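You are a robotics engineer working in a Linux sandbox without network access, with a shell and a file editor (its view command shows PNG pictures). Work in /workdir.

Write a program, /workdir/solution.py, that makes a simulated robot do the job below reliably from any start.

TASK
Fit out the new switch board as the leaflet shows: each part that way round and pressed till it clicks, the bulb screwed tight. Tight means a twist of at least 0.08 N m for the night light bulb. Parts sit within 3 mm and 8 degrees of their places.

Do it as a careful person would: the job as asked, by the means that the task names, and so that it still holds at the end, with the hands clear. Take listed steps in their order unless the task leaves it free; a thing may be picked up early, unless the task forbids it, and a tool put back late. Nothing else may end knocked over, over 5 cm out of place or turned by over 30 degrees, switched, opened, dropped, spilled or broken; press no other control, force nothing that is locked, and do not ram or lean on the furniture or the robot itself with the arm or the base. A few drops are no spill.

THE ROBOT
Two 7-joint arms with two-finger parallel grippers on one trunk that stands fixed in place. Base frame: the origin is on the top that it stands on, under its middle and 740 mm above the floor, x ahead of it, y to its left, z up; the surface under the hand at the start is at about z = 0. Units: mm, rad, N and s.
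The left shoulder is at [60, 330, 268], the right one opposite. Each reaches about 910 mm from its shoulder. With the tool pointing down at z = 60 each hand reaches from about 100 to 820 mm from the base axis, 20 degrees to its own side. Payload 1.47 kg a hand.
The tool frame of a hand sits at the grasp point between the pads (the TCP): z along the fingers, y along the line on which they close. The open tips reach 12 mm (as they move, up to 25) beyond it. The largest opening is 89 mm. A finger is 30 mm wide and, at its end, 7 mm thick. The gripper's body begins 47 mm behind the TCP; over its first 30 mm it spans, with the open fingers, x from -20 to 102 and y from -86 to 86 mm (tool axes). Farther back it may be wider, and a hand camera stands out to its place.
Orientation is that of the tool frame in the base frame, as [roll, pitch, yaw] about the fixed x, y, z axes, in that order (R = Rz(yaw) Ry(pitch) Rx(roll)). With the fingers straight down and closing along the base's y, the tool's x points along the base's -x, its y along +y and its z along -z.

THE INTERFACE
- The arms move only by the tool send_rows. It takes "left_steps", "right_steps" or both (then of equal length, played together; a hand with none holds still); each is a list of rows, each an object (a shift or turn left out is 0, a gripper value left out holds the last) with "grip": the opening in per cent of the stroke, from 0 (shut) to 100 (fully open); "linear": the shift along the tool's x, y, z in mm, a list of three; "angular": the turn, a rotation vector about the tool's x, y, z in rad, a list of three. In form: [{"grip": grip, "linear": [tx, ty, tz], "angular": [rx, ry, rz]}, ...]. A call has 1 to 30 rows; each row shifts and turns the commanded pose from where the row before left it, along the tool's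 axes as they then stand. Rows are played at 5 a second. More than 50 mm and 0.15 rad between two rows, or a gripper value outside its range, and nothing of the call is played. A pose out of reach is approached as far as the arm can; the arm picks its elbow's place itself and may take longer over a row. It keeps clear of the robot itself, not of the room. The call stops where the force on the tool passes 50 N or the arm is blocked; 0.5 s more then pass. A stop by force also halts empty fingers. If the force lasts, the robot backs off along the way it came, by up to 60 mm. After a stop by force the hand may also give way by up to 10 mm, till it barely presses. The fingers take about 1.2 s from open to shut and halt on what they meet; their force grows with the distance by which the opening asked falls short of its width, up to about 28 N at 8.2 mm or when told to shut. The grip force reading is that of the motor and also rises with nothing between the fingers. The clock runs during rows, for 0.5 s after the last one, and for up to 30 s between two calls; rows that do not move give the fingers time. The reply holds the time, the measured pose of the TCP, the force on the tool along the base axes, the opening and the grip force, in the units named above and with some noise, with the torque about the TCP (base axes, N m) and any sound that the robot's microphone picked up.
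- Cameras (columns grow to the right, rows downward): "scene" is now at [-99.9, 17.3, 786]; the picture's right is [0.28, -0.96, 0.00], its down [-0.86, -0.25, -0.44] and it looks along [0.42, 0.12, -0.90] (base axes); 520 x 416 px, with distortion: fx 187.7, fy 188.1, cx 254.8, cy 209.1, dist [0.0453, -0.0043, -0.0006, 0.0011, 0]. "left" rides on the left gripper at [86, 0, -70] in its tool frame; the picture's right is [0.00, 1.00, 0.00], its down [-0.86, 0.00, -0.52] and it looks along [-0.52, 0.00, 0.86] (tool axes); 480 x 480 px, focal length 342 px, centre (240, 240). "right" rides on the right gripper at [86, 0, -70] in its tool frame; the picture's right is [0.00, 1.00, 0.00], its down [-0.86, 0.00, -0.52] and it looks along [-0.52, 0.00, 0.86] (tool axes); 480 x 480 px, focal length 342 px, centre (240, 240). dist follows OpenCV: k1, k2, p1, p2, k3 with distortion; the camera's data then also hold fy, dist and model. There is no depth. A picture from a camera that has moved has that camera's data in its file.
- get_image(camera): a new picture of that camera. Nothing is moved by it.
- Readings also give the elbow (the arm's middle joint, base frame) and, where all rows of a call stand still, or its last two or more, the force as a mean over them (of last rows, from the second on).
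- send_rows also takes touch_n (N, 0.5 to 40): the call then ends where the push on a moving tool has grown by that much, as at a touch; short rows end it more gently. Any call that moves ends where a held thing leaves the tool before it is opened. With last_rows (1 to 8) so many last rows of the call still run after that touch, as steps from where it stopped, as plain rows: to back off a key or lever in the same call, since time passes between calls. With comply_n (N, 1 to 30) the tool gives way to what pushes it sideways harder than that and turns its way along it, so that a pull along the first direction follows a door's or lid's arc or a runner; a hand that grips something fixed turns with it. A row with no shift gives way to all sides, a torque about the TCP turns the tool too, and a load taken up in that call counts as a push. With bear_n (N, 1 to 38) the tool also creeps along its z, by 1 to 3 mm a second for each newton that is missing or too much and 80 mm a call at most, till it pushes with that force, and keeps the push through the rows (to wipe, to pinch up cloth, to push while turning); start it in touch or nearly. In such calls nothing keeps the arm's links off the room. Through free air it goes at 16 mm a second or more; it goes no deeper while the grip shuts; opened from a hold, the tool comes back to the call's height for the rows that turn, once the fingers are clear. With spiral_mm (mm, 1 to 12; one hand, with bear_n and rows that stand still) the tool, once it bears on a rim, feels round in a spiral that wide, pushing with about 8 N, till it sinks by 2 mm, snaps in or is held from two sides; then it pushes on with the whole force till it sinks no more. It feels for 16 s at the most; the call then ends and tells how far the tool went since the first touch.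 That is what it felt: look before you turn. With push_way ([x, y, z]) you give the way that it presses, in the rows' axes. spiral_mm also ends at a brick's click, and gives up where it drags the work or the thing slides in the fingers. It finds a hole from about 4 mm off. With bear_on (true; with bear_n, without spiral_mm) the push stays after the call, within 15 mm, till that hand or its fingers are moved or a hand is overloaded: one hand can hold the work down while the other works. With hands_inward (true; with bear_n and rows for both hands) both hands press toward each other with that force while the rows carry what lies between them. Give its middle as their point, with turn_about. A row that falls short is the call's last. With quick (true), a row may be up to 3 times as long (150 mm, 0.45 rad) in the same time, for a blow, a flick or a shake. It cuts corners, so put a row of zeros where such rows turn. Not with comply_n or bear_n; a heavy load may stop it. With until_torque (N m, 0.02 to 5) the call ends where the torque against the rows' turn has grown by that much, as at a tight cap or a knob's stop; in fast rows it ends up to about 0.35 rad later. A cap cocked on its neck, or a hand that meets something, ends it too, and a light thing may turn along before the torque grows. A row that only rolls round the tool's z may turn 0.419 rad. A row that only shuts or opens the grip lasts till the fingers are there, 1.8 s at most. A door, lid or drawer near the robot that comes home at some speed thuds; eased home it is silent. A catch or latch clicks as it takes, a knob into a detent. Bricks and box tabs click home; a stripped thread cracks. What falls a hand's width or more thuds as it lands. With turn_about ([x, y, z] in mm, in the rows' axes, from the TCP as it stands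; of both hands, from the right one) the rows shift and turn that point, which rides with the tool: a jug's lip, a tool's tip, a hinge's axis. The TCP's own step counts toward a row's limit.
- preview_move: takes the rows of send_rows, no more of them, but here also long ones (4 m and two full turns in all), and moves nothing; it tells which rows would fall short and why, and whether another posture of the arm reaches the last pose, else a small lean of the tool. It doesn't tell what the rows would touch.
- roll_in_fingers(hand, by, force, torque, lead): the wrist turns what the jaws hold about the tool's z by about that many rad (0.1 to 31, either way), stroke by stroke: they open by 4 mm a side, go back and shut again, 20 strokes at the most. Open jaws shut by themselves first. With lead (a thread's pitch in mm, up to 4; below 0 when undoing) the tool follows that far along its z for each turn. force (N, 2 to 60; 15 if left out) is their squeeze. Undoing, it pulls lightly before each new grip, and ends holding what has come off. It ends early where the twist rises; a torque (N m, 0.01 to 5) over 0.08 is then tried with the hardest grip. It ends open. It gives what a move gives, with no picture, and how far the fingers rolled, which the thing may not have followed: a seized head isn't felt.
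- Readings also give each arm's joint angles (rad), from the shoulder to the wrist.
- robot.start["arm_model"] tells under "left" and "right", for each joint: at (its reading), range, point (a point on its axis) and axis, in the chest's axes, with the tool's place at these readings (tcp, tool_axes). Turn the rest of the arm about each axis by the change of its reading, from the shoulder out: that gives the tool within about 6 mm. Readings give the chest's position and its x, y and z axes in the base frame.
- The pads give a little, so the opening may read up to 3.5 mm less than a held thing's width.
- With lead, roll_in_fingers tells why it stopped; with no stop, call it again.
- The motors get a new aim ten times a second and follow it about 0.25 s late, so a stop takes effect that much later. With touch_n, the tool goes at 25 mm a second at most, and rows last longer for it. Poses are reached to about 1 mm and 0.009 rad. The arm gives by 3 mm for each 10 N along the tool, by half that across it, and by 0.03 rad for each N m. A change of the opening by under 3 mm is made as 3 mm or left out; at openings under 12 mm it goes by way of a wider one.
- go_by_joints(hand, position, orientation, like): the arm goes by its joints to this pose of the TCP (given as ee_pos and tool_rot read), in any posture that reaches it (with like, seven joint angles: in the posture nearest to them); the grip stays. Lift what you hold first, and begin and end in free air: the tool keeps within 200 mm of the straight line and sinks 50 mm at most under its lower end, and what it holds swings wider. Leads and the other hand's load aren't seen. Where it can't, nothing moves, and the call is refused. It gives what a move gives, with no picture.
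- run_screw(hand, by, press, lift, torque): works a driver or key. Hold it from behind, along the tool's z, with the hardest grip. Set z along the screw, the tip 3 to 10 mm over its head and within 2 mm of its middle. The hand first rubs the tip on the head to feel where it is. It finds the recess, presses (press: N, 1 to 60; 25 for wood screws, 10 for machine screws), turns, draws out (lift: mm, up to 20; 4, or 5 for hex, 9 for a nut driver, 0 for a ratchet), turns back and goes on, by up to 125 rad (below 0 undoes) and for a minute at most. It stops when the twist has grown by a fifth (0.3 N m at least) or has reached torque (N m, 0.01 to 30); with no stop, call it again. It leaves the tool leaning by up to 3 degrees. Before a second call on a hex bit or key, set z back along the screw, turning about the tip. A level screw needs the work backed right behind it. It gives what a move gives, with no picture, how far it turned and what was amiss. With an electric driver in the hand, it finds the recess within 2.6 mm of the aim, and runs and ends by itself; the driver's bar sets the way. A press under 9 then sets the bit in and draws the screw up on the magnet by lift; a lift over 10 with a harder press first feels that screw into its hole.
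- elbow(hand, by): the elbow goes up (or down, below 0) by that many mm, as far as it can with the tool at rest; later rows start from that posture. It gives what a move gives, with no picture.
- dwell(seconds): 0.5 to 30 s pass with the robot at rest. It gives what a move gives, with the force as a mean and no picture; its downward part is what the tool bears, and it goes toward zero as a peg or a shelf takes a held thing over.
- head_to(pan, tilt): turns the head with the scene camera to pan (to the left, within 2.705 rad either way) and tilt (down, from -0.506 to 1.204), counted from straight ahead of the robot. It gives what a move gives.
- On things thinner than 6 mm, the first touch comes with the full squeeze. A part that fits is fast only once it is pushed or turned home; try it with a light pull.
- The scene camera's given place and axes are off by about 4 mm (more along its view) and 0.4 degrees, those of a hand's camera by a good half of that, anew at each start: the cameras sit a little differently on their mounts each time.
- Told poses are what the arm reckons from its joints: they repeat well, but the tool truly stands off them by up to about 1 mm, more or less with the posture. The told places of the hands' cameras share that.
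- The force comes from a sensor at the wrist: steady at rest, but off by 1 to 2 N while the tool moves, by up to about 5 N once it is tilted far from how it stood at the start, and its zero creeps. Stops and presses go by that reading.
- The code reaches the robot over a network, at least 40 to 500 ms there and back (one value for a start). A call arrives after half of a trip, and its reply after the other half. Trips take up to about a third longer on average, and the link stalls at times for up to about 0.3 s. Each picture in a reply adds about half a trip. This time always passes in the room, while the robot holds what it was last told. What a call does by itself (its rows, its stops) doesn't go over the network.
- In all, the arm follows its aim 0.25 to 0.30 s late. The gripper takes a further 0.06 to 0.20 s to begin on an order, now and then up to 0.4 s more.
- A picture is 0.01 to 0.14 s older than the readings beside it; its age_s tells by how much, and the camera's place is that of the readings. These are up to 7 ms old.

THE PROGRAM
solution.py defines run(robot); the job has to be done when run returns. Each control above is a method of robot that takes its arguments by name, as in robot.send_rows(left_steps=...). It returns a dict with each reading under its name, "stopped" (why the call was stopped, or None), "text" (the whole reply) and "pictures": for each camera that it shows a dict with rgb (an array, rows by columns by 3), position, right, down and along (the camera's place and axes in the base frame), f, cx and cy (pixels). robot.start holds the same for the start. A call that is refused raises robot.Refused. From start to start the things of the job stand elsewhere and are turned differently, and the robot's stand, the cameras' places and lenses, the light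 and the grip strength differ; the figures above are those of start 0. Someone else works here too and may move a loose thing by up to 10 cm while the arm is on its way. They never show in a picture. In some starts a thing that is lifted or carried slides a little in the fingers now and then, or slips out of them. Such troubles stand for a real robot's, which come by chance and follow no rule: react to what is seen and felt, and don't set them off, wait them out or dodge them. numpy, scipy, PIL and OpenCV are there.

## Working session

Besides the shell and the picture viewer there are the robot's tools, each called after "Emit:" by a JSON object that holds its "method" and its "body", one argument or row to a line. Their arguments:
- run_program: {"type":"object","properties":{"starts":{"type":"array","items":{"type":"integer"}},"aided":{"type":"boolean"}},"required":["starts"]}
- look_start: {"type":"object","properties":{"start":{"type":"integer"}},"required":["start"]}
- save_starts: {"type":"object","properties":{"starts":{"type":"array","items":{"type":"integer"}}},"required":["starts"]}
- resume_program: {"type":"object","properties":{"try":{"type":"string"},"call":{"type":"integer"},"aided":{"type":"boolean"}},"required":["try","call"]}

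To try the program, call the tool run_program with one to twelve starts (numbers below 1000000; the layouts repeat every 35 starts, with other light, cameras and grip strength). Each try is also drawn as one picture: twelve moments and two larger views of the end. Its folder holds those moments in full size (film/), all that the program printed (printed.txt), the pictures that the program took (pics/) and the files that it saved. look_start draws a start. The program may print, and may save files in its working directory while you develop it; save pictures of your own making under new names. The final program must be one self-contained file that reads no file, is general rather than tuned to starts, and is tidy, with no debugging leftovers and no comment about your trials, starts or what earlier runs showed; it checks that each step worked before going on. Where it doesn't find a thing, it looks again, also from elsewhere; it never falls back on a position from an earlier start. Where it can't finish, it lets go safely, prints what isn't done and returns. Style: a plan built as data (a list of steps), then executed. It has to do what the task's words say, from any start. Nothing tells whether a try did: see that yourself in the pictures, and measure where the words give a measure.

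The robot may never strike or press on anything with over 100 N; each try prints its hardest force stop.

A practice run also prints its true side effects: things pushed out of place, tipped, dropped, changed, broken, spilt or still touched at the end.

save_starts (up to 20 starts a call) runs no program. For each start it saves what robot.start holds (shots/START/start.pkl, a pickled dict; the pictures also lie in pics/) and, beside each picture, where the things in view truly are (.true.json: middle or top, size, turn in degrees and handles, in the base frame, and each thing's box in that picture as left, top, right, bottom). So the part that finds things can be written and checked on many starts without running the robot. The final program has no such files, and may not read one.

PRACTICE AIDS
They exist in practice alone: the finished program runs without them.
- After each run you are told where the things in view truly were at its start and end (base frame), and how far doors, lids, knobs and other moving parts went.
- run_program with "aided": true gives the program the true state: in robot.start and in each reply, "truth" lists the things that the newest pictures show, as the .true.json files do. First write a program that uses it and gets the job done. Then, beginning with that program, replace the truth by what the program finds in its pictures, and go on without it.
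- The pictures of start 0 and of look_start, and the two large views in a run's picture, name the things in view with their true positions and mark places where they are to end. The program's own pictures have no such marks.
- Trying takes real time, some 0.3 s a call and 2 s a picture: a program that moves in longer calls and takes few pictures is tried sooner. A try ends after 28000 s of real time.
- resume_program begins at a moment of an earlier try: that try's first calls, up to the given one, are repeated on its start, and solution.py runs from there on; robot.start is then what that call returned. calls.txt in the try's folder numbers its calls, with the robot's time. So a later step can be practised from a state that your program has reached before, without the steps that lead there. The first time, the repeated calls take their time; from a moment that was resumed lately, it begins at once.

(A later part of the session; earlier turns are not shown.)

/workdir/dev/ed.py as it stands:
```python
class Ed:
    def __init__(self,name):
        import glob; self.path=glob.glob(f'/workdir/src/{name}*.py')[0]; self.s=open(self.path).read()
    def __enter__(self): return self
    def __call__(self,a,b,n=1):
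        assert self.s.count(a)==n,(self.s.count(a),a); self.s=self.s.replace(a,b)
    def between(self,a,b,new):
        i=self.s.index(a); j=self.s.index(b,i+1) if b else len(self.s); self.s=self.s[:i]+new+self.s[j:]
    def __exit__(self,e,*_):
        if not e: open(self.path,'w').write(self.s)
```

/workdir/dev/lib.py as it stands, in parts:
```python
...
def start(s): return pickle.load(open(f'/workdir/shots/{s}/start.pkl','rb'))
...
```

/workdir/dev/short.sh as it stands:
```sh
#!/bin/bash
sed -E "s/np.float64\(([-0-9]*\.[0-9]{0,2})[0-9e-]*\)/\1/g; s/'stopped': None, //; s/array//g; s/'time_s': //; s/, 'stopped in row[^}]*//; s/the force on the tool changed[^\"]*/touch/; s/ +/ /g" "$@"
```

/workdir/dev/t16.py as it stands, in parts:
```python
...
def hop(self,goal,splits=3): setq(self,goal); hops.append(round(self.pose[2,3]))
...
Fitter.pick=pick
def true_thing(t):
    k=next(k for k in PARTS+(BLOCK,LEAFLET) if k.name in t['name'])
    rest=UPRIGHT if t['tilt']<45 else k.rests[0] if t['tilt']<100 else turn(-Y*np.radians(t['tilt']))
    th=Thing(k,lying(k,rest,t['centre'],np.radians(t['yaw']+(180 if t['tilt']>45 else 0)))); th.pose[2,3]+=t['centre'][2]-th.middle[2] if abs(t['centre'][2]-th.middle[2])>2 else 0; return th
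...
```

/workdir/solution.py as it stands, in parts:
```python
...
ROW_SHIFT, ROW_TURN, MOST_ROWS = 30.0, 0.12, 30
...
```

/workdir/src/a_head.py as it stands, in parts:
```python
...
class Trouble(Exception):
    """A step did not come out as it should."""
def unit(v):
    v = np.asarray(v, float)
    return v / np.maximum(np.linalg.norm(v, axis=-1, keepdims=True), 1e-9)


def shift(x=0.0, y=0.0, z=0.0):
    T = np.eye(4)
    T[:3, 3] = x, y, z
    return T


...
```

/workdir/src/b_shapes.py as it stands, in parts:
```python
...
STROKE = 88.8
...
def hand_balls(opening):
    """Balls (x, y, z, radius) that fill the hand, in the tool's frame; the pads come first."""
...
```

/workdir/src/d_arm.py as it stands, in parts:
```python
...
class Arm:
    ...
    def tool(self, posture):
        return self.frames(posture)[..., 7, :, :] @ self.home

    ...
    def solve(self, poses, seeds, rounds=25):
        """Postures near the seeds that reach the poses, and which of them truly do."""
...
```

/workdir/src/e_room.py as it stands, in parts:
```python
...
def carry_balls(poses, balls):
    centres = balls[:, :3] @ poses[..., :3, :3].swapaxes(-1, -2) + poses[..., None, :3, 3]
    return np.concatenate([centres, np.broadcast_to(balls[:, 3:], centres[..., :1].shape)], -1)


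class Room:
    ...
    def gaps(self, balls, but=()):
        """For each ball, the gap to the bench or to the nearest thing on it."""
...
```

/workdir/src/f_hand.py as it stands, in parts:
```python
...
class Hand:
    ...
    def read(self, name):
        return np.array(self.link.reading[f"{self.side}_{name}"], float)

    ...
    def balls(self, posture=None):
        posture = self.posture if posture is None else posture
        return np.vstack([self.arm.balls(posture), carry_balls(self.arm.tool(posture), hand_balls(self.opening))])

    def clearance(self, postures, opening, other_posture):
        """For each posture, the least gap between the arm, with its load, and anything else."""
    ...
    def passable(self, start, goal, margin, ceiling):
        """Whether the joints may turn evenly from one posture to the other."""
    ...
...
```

View /workdir/v/a.png

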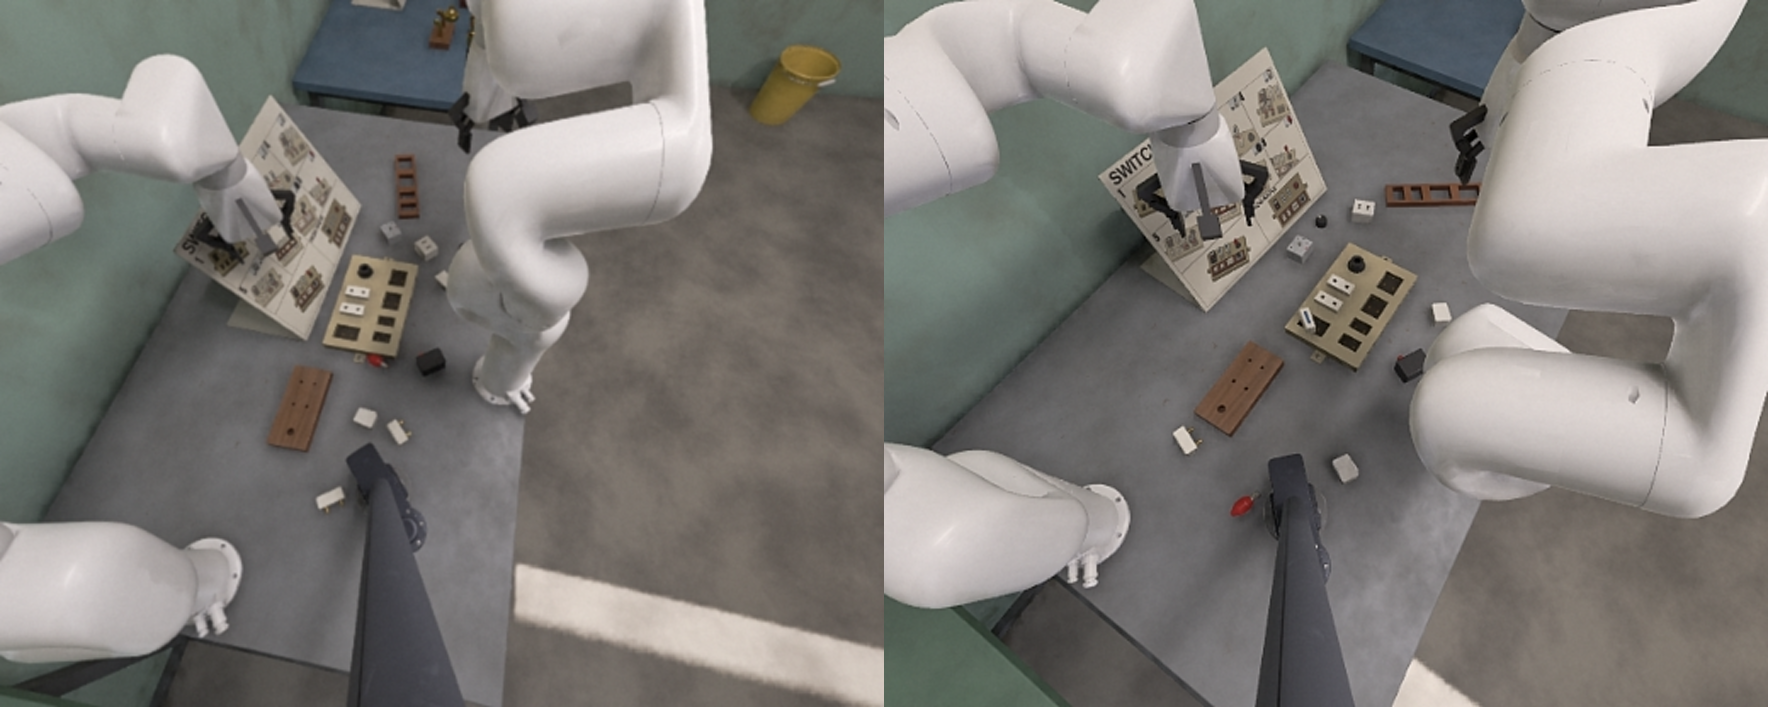

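```bash
cd /workdir/dev && python3 - <<'E'
from ed import Ed
with Ed('g_') as e:
    e.between('    for across, up in ways + ','        if span > STROKE','''    for across, up in ways + [(Z, X), (-Z, X)]:
        beside, centre = np.cross(up, across), Z * (low + high) / 2
        span, breadth, height = abs(np.array([across, beside, up])) @ size
        if kind.is_round:
            span, breadth, height = width, 6.0, 6.0 if across[2] else height
        if across[2]:
            span, centre = 2 * kind.shape.half[2], kind.shape.middle
''')
    e("if share > (0.6 if kind.is_round else 0.14):","if share > (0.55 + 0.4 * abs(across[2]) if kind.is_round else 0.14):")
with Ed('f_') as e:
    e.between('    def route(self','    def hop(','''    def shortened(self, stops, margin, ceiling=math.inf):
        """As few of the stops as lead from the first to the last; None if they do not."""
        way, at = [], 0
        while at < len(stops) - 1:
            at = next((k for k in range(len(stops) - 1, at, -1)
                       if self.passable(stops[at], stops[k], margin, ceiling)), None)
            if at is None:
                return None
            way.append(stops[at])
        return way

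    def plain_route(self, goal, margin):
        """Postures that lead to the goal, up and over, with the tool as low as may be; or None."""
        line = np.linspace(self.posture, goal, 7)
        natural = self.arm.tool(line)
        straight = np.linspace(natural[0, :3, 3], natural[-1, :3, 3], len(line))
        outward = unit((natural[:, :3, 3] - self.arm.shoulder) * (1, 1, 0))
        tracks = (straight, natural[:, :3, 3], *(self.arm.shoulder + radius * outward for radius in (400, 260)))
        for rise, places in itertools.product((0, 35, 80, 150, 250), tracks):
            wanted = natural.copy()
            wanted[:, :2, 3], wanted[:, 2, 3] = places[:, :2], straight[:, 2] + rise
            raised = shift(z=rise) @ natural[[0, -1]]
            stops = self.arm.solve(np.array([raised[0], *wanted, raised[1]]), line[[0, *range(7), -1]], 10)[0]
            way = self.shortened([line[0], *stops, goal], margin, wanted[:, 2, 3].max() + 60)
            if way:
                return way
        return None

    def winding_route(self, goal, margin):
        """Postures that lead to the goal, found by growing a random tree of ways from either end; or None."""
        def extend(tree, aim):
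            way = min(tree, key=lambda way: abs(way[-1] - aim) @ JOINT_SWEEP)
            stop = way[-1] + (aim - way[-1]) * min(1, 12 / (abs(aim - way[-1]) @ JOINT_SWEEP + 1e-9))
            if not self.passable(way[-1], stop, margin, math.inf):
                return None
            tree.append(way + [stop])
            return tree[-1]

        chance, trees = np.random.default_rng(), ([[self.posture]], [[goal]])
        for side in (0, 1) * 400:
            between = self.posture + chance.random() * (goal - self.posture)
            aim = np.clip(chance.normal(between, 0.6), self.arm.low + 0.1, self.arm.high - 0.1)
            other = way = extend(trees[side], aim)
            while other:
                other = extend(trees[1 - side], way[-1])
                if other and np.allclose(other[-1], way[-1]):
                    return self.shortened((way + other[-2::-1])[::1 - 2 * side], margin)
        return None

    def route(self, goal):
        at_ends = max(self.clearance(np.array([self.posture, goal]), self.opening, self.other.posture).min(), 2)
        ample, scant = min(20, at_ends - 2), min(9, at_ends - 4)
        way = self.plain_route(goal, ample) or self.plain_route(goal, scant) or self.winding_route(goal, scant)
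        if not way:
            raise Trouble(f"there is no clear way for the {self.side} arm")
        return way

''')
    e("@ (16, 16, 10, 12, 6, 7, 3)))","@ JOINT_SWEEP))")
    e("ROW_SHIFT, ROW_TURN, MOST_ROWS = 30.0, 0.12, 30\n","ROW_SHIFT, ROW_TURN, MOST_ROWS = 30.0, 0.12, 30\nJOINT_SWEEP = np.array([22, 22, 14, 16, 9, 10, 4])      # checks for room along a rad of each joint\n")
E
export OMP_NUM_THREADS=1 OPENBLAS_NUM_THREADS=1; (timeout 570 python3 -u t16.py 10 11 2 12 13 14 15 16 18 21 > o1.txt 2>&1 &  timeout 570 python3 -u t16.py 19 30 31 33 24 25 27 29 32 6 > o2.txt 2>&1; wait); cat o1.txt o2.txt | ./short.sh
```

```text
10 right [([-0.9 , -0.35]), ([-2.1 , -0.35])] [380, 389, 399, 377]
 no direct fuse carrier [ 83. -85. 10.] source grips 222 aside True (9.6, ([366.99, 153.03, 10. ]), 0.0) 13.9 10 
 no direct fuse carrier [44. 90. 10.] source grips 123 aside True (8.1, ([338.75, 181.35, 10. ]), -0.0) 6.0 7 
 no direct night light bulb [ 241. -126. 12.27] source grips 0 aside False False False 4 STUCK
 t br rR 8.5 z120 | e ca rL 13.9 z122 | e ca lR 6.0 z123 | ch m rR 10.7 z114 | ch m rR 8.4 z112 | et m rR 2.6 z113 | ed m rR 2.2 z113 | ace rR 3.0 z112 | peed rR 2.5 z133 42
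11 BEARINGS there is no clear way for the right arm
11 left [([-0.9 , -0.35]), ([-2.1 , -0.35])] [133, 110]
 TROUBLE circuit breaker [550. 194. 17.] there is no clear way for the right arm
 TROUBLE fuse carrier [586. 507. 10.] there is no clear way for the right arm
 TROUBLE fuse carrier [418. 419. 10.] there is no clear way for the right arm
 TROUBLE switch module [504. 430. 12.] there is no clear way for the right arm
 TROUBLE switch module [674. 290. 12.] there is no clear way for the right arm
 TROUBLE socket module [109. 245. 15.] there is no clear way for the right arm
 TROUBLE fan speed module [ 79. -69. 20.5] there is no clear way for the right arm
 TROUBLE face frame [224. 9. 7.5] there is no clear way for the right arm
 TROUBLE fan speed knob [172. 131. 8.5] there is no clear way for the right arm
 TROUBLE night light bulb [444. 172. 12.27] there is no clear way for the right arm
 84
2 left [([-0.9 , -0.35]), ([-2.1 , -0.35])] [380, 389, 399, 377]
 no direct fuse carrier [654. 261. 10.] source grips 112 aside True (5.7, ([523.05, 509.78, 10. ]), 0.0) 6.4 1 
 TROUBLE fan speed knob [95. 52. 8.5] there is no clear way for the left arm
 TROUBLE night light bulb [422. 400. 12.27] there is no clear way for the left arm
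 t br lL 5.3 z112 | e ca lL 6.0 z124 | e ca lL 6.4 z122 | ch m lL 13.3 z112 | ch m lL 8.7 z112 | et m lL 4.3 z113 | ed m lL 3.7 z113 | ace lL 3.0 z112 28
12 left [([-0.9 , -0.35]), ([-2.1 , -0.35])] [385, 394, 399, 377]
 no direct night light bulb [587. 260. 12.27] source grips 0 aside False False False 3 STUCK
 t br lL 7.8 z110 | e ca lL 6.1 z121 | e ca lL 6.4 z119 | ch m lL 10.2 z112 | ch m lL 10.6 z112 | et m lL 3.4 z113 | ed m lL 6.0 z117 | ace lL 4.7 z115 | peed lL 3.2 z133 12
13 left [([-0.9 , -0.35]), ([-2.1 , -0.35])] [126, 133, 136, 110, 380, 389, 399, 377]
 t br lL 7.6 z113 | e ca lL 6.4 z124 | e ca lL 2.4 z124 | ch m lL 8.6 z112 | ch m lL 10.0 z112 | et m lL 3.5 z113 | ed m lL 3.4 z113 | ace lL 5.2 z191 | peed lL 3.3 z133 | ight lL 4.9 z141 12
14 left [([-0.9 , -0.35]), ([-2.1 , -0.35])] [141, 385, 394, 399, 377]
 no direct switch module [215. 352. 12.] source grips 967 aside True (5.4, ([351.15, 456.01, 12. ]), 0.0) 8.8 3 
 no direct night light bulb [611. 496. 12.27] source grips 131 aside True (1.8, ([464.19, 512.78, 12.27]), -0.0) 5.2 2 
 t br lL 5.6 z114 | e ca lL 8.2 z151 | e ca lL 6.7 z121 | ch m lL 8.8 z112 | ch m lL 10.4 z112 | et m lR 4.2 z113 | ed m rR 3.5 z113 | ace rR 4.6 z115 | peed rR 2.3 z133 | ight lL 5.2 z141 18
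15 left [([-0.9 , -0.35]), ([-2.1 , -0.35])] [118, 133, 141, 385, 394, 399, 377]
 no direct switch module [247. 262. 12.] source grips 953 aside True (4.1, ([309.76, 391.31, 12. ]), -0.0) None 3 aside True (2.9, ([424.99, 502.31, 12. ]), 0.0) 9.0 6 
 t br lL 5.4 z112 | e ca lL 7.0 z121 | e ca lL 6.2 z116 | ch m lL 8.4 z114 | ch m lL 9.0 z112 | et m lL 3.1 z113 | ed m lL 4.3 z113 | ace lL 2.8 z112 | peed lL 2.7 z133 | ight lL 5.4 z151 18
16 left [([-0.9 , -0.35]), ([-2.1 , -0.35])] [151, 136, 380, 384, 389, 394, 399, 377]
 no direct switch module [462. 350. 12.] source grips 871 aside True (11.6, ([530.56, 544.4 , 17. ]), 1.0) 3.5 2 
 t br lL 6.8 z114 | e ca lL 6.0 z122 | e ca lL 5.9 z119 | ch m lL 3.5 z114 | ch m lL 10.7 z114 | et m lL 3.5 z113 | ed m lL 7.2 z117 | ace lL 3.2 z176 | peed lL 5.5 z133 | ight lL 9.2 z136 17
18 left [([-0.9 , -0.35]), ([-2.1 , -0.35])] [122, 136, 385, 394, 399, 377]
 t br lL 5.5 z112 | e ca lL 6.3 z127 | e ca lL 6.7 z120 | ch m lL 9.6 z155 | ch m lL 10.1 z112 | et m lL 3.8 z117 | ed m lL 3.9 z113 | ace lL 2.7 z112 | peed lL 4.5 z133 | ight lL 4.7 z136 11
21 left [([-0.9 , -0.35]), ([-2.1 , -0.35])] [116, 136, 387, 393, 399, 377]
 no direct fuse carrier [505. 70. 10.] source grips 437 aside True (2.6, ([492.51, 427.3 , 10. ]), 0.0) 5.8 1 
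 no direct switch module [246. 359. 12.] source grips 996 aside True (4.2, ([351.06, 455.41, 12. ]), 0.0) 8.7 3 
 t br lL 5.4 z112 | e ca lL 7.4 z120 | e ca lL 5.8 z119 | ch m lL 8.7 z112 | ch m lL 8.7 z112 | et m lL 5.7 z122 | ed m lL 3.3 z113 | ace lL 3.4 z112 | peed lR 4.3 z133 | ight rL 10.9 z143 17
19 left [([-0.9, -0.7]), ([-2.1 , -0.35])] [389, 396, 399, 377]
 no direct switch module [712. 227. 12.] source grips 982 aside True (2.6, ([598.93, 462.4 , 12. ]), -0.0) 8.8 3 
 t br lL 5.6 z112 | e ca lL 12.6 z116 | e ca lL 6.5 z122 | ch m lL 8.8 z114 | ch m lL 9.4 z114 | et m lL 4.3 z119 | ed m lR 5.9 z113 | ace rR 4.8 z115 | peed rL 5.1 z133 | ight lL 4.4 z136 33
30 right [([-0.9 , -0.35]), ([-2.1 , -0.35])] [136, 385, 394, 399, 377]
 no direct fuse carrier [163. 160. 10.] source grips 624 aside True (2.6, ([310.52, 210.42, 10. ]), -0.0) 8.3 2 
 no direct switch module [ 52. -97. 12.] source grips 309 aside True (5.6, ([ 309.29, -411.83, 12. ]), 0.0) 9.8 6 
 no direct night light bulb [34. 79. 12.27] source grips 6 aside False False False 4 STUCK
 t br rR 10.5 z113 | e ca rR 8.3 z121 | e ca rR 3.9 z124 | ch m rR 8.8 z114 | ch m rR 9.8 z114 | et m rR 2.5 z113 | ed m rR 2.4 z113 | ace rR 2.8 z112 | peed rR 2.2 z133 23
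31 left [([-1.2 , -0.35]), ([-2.1 , -0.35])] [133, 104, 424, 427, 431, 399, 377]
 no direct fuse carrier [378. 127. 16.39] source grips 248 aside True (4.1, ([458.1 , 461.47, 10. ]), -0.0) 6.3 2 
 no direct switch module [522. 236. 12.] source grips 800 aside True (2.5, ([458.1 , 461.47, 12. ]), -0.0) 10.8 2 
 TROUBLE fan speed module [ 98. -45. 20.5] there is no clear way for the left arm
 t br lL 6.6 z120 | e ca lL 6.4 z127 | e ca lL 6.3 z119 | ch m lL 10.8 z112 | ch m lL 11.4 z147 | et m lL 6.2 z117 | ace lL 4.2 z144 | peed lL 4.6 z134 | ight lL 4.5 z136 27
33 right [([-0.9 , -0.35]), ([-2.1 , -0.35])] [136, 380, 384, 394, 399, 377]
 no direct fuse carrier [ 99. 146. 10.] source grips 554 aside True (2.2, ([308.93, 210.08, 10. ]), -0.0) 8.5 2 
 no direct night light bulb [ 323. -118. 38.] source grips 0 aside False False False 6 STUCK
 t br rR 12.0 z111 | e ca rR 8.5 z121 | e ca rR 9.1 z114 | ch m rR 9.6 z147 | ch m rR 11.8 z362 | et m rR 6.2 z114 | ed m rR 3.7 z113 | ace rR 2.8 z112 | peed rR 2.1 z133 41
24 left [([-0.9 , -0.35]), ([-2.1 , -0.35])] [133, 136, 385, 394, 399, 377]
 no direct switch module [738. 503. 12.] source grips 999 aside True (3.3, ([579.29, 511.71, 12. ]), -0.0) 8.7 2 
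 t br lL 5.6 z112 | e ca lL 5.9 z122 | e ca lL 6.1 z121 | ch m lL 10.1 z112 | ch m lL 8.7 z114 | et m lL 5.7 z114 | ed m lL 3.5 z113 | ace lL 3.0 z112 | ight lL 5.1 z136 13
25 left [([-0.9 , -0.35]), ([-2.1 , -0.35])] [122, 136, 385, 394, 399, 377]
 no direct fuse carrier [678. 518. 10.] source grips 678 aside True (2.2, ([545.44, 599.27, 10. ]), -0.0) 6.3 1 
 no direct switch module [634. 465. 12.] source grips 991 aside True (2.2, ([517.09, 571.05, 12. ]), -0.0) 8.7 2 
 t br lL 8.5 z110 | e ca lL 6.3 z121 | e ca lL 5.9 z119 | ch m lL 8.7 z112 | ch m lL 9.2 z112 | et m lL 7.8 z117 | ed m lR 4.1 z113 | ace rR 4.6 z115 | peed rL 8.1 z134 | ight lL 5.4 z136 16
27 left [([-0.9 , -0.35]), ([-2.1 , -0.35])] [122, 136, 380, 389, 399, 377]
 no direct circuit breaker [691. 445. 17.] source grips 1389 aside True (2.1, ([350.86, 452.85, 17. ]), -0.0) 7.0 2 
 no direct fuse carrier [709. 292. 10.] source grips 635 aside True (2.5, ([350.86, 452.85, 10. ]), 0.0) 6.0 2 
 no direct fuse carrier [749. 327. 10.] source grips 695 aside True (3.2, ([350.86, 452.85, 10. ]), 0.0) 6.0 2 
 t br lL 7.0 z120 | e ca lL 6.0 z121 | e ca lL 6.0 z122 | ch m lL 9.3 z114 | ch m lL 8.6 z112 | et m lL 3.1 z113 | ed m lL 4.5 z113 | ace lL 3.5 z112 | peed lL 4.7 z133 | ight lL 5.3 z139 16
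29 left [([-0.9 , -0.35]), ([-2.1 , -0.35])] [109, 132, 139, 384, 394, 399, 377]
 no direct switch module [428. 49. 12.] source grips 642 aside True (2.1, ([491.08, 427.54, 12. ]), -0.0) 9.9 3 
 no direct switch module [321. 335. 12.] source grips 953 aside True (20.0, ([378.1 , 484.41, 17. ]), 1.0) 3.6 2 
 no direct night light bulb [643. 240. 12.27] source grips 72 aside True (3.3, ([491.08, 427.54, 12.27]), -0.0) 4.9 2 
 t br lL 7.6 z113 | e ca lL 7.8 z127 | e ca lL 6.0 z122 | ch m lL 9.9 z112 | ch m lL 3.6 z113 | et m lL 2.9 z113 | ed m lL 3.4 z113 | ace lL 2.9 z112 | peed lR 4.3 z133 | ight rL 4.9 z136 20
32 left [([-0.9 , -0.35]), ([-2.1 , -0.35])] [122, 136, 385, 394, 399, 377]
 no direct fuse carrier [663. 274. 10.] source grips 209 aside True (2.7, ([547.66, 538.97, 10. ]), -0.0) 6.3 1 
 t br lL 6.7 z116 | e ca lL 13.5 z122 | e ca lL 6.3 z119 | ch m lL 10.9 z112 | ch m lL 9.3 z112 | et m lL 2.8 z113 | ed m lL 6.2 z113 | ace lL 5.3 z112 | peed lL 4.7 z133 | ight lL 4.8 z136 14
6 left [([-0.9 , -0.35]), ([-2.1 , -0.35])] [122, 136, 390, 392, 397, 399, 377]
 no direct fuse carrier [716. 397. 10.] source grips 254 aside True (3.8, ([548.35, 597.54, 10. ]), -0.0) 6.2 1 
 no direct switch module [502. 97. 12.] source grips 686 aside True (3.3, ([322.61, 427.13, 12. ]), -0.0) 9.4 2 
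 t br lL 5.6 z114 | e ca lL 9.0 z121 | e ca lL 6.2 z119 | ch m lL 9.4 z112 | ch m lL 9.0 z112 | et m lR 4.1 z113 | ed m rR 3.9 z113 | ace rR 4.7 z112 | peed rR 2.2 z133 | ight rL 6.3 z136 17
```

```bash
cd /workdir/dev && python3 - <<'E'
s=open('t16.py').read()
s=s.replace("def true_thing","""_route=Hand.route
def route(self,goal):
    try: return _route(self,goal)
    except Trouble:
        q=np.array([self.posture,goal]); own=hand_balls(self.opening); hand,arm=carry_balls(self.arm.tool(q),own),self.arm.balls(q)
        print('      route',q,self.arm.tool(q)[:,:3,3],self.clearance(q,self.opening,self.other.posture),self.room.gaps(hand).min(1),self.room.gaps(arm[:,self.arm.link>1]).min(1),self.other.posture,self.clearance(np.linspace(*q,15),self.opening,self.other.posture)); raise
Hand.route=route
def true_thing""",1)
open('t16.py','w').write(s)
E
export OMP_NUM_THREADS=1 OPENBLAS_NUM_THREADS=1; (timeout 25 python3 -u t16.py 11 > o1.txt 2>&1 &  timeout 570 python3 -u t16.py 2 31 > o2.txt 2>&1; wait); (head -7 o1.txt; cat o2.txt) | ./short.sh; python3 -c "
from lib import *
print(start(0)['arm_model']['left']['range'])"
```

```text
 route [[-0.95 -0.89 0.52 2.2 0.4 1.74 2.01]
 [-2.1 -0.35 0. 1.9 0. 1.59 0. ]] [[ 326.4 -330.3 370. ]
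 [-124.62 -645.49 398.85]] [-40.6 56.5] [-40.6 56.5] [ 5.12 60. ] [-0.72 -0.41 0.15 2.03 0.06 1.52 1.96] [ -40.6 -68.3 -92.3 -110.04 -106.98 -106.17 -108.06 -105.71 -105.95 -110.23 -89.74 -61.49 -27.38 12.15 56.5 ]
11 BEARINGS there is no clear way for the right arm
11 left [([-0.9 , -0.35]), ([-2.1 , -0.35])] []
 route [[-0.95 -0.89 0.52 2.2 0.4 1.74 2.01]
 [-2.1 -0.35 0. 1.9 0. 1.59 0. ]] [[ 326.4 -330.3 370. ]
2 left [([-0.9 , -0.35]), ([-2.1 , -0.35])] [380, 389, 399, 377]
 no direct fuse carrier [654. 261. 10.] source grips 112 aside True (5.7, ([523.05, 509.78, 10. ]), 0.0) 6.4 1 
 route [[ 1.32 0.09 -0.54 2.64 -2.21 -0.73 0.65]
 [ 0.66 0.28 -0.55 2.26 -2.53 -1.1 0.48]] [[ 97.81 54.28 92.76]
 [290.78 169.81 133.76]] [-4.29 52.71] [-4.29 55.84] [60. 60.] [-2.1 -0.35 0. 1.9 0. 1.59 0. ] [-4.29 11.59 18.73 31.42 46.54 60. 60. 60. 60. 60. 60. 58.41 54.73 51.09 52.71]
 TROUBLE fan speed knob [95. 52. 8.5] there is no clear way for the left arm
 route [[ 1.32 0.09 -0.54 2.64 -2.21 -0.73 0.65]
 [ 0.59 0.51 -1.05 2.03 -2.58 -0.92 0.81]] [[ 97.81 54.28 92.76]
 [422. 408.33 110.37]] [-4.29 60. ] [-4.29 60. ] [60. 60.] [-2.1 -0.35 0. 1.9 0. 1.59 0. ] [-4.29 18.62 50.45 59.77 55.99 28.39 10.74 6.27 11.35 18.69 21.06 24.95 34.98 53.62 60. ]
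 TROUBLE night light bulb [422. 400. 12.27] there is no clear way for the left arm
 t br lL 5.3 z112 | e ca lL 6.0 z124 | e ca lL 6.4 z122 | ch m lL 13.3 z112 | ch m lL 8.7 z112 | et m lL 4.3 z113 | ed m lL 3.7 z113 | ace lL 3.0 z112 33
31 left [([-1.2 , -0.35]), ([-2.1 , -0.35])] [424, 427, 431, 399, 377]
 no direct fuse carrier [378. 127. 16.39] source grips 248 aside True (4.1, ([458.1 , 461.47, 10. ]), -0.0) 6.3 2 
 no direct switch module [522. 236. 12.] source grips 800 aside True (2.5, ([458.1 , 461.47, 12. ]), -0.0) 10.8 2 
 route [[ 2.15 0.13 -0.75 2.27 0.19 1.04 0.19]
 [ 1.35 -0.53 -0.73 2.73 -0.4 1.14 0.18]] [[103.75 -55.81 107.25]
 [260.99 194.63 117.25]] [-5.34 39.24] [12.81 53.89] [60. 60.] [-2.1 -0.35 0. 1.9 0. 1.59 0. ] [-5.34 -2.77 16.55 34.24 50.28 60. 60. 60. 60. 57.84 48.63 44.58 46.06 49.94 39.24]
 TROUBLE fan speed module [ 98. -45. 20.5] there is no clear way for the left arm
 t br lL 6.6 z120 | e ca lL 6.4 z127 | e ca lL 6.3 z119 | ch m lL 10.8 z112 | ch m lL 11.4 z147 | et m lL 6.2 z117 | ace lL 4.2 z144 | peed lL 4.6 z134 | ight lL 4.5 z136 28
[[-3.05433, 3.05433], [-2.02458, 2.05949], [-3.05433, 3.05433], [-0.05236, 3.15905], [-3.05433, 3.05433], [-1.65806, 3.10669], [-3.05433, 3.05433]]
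```

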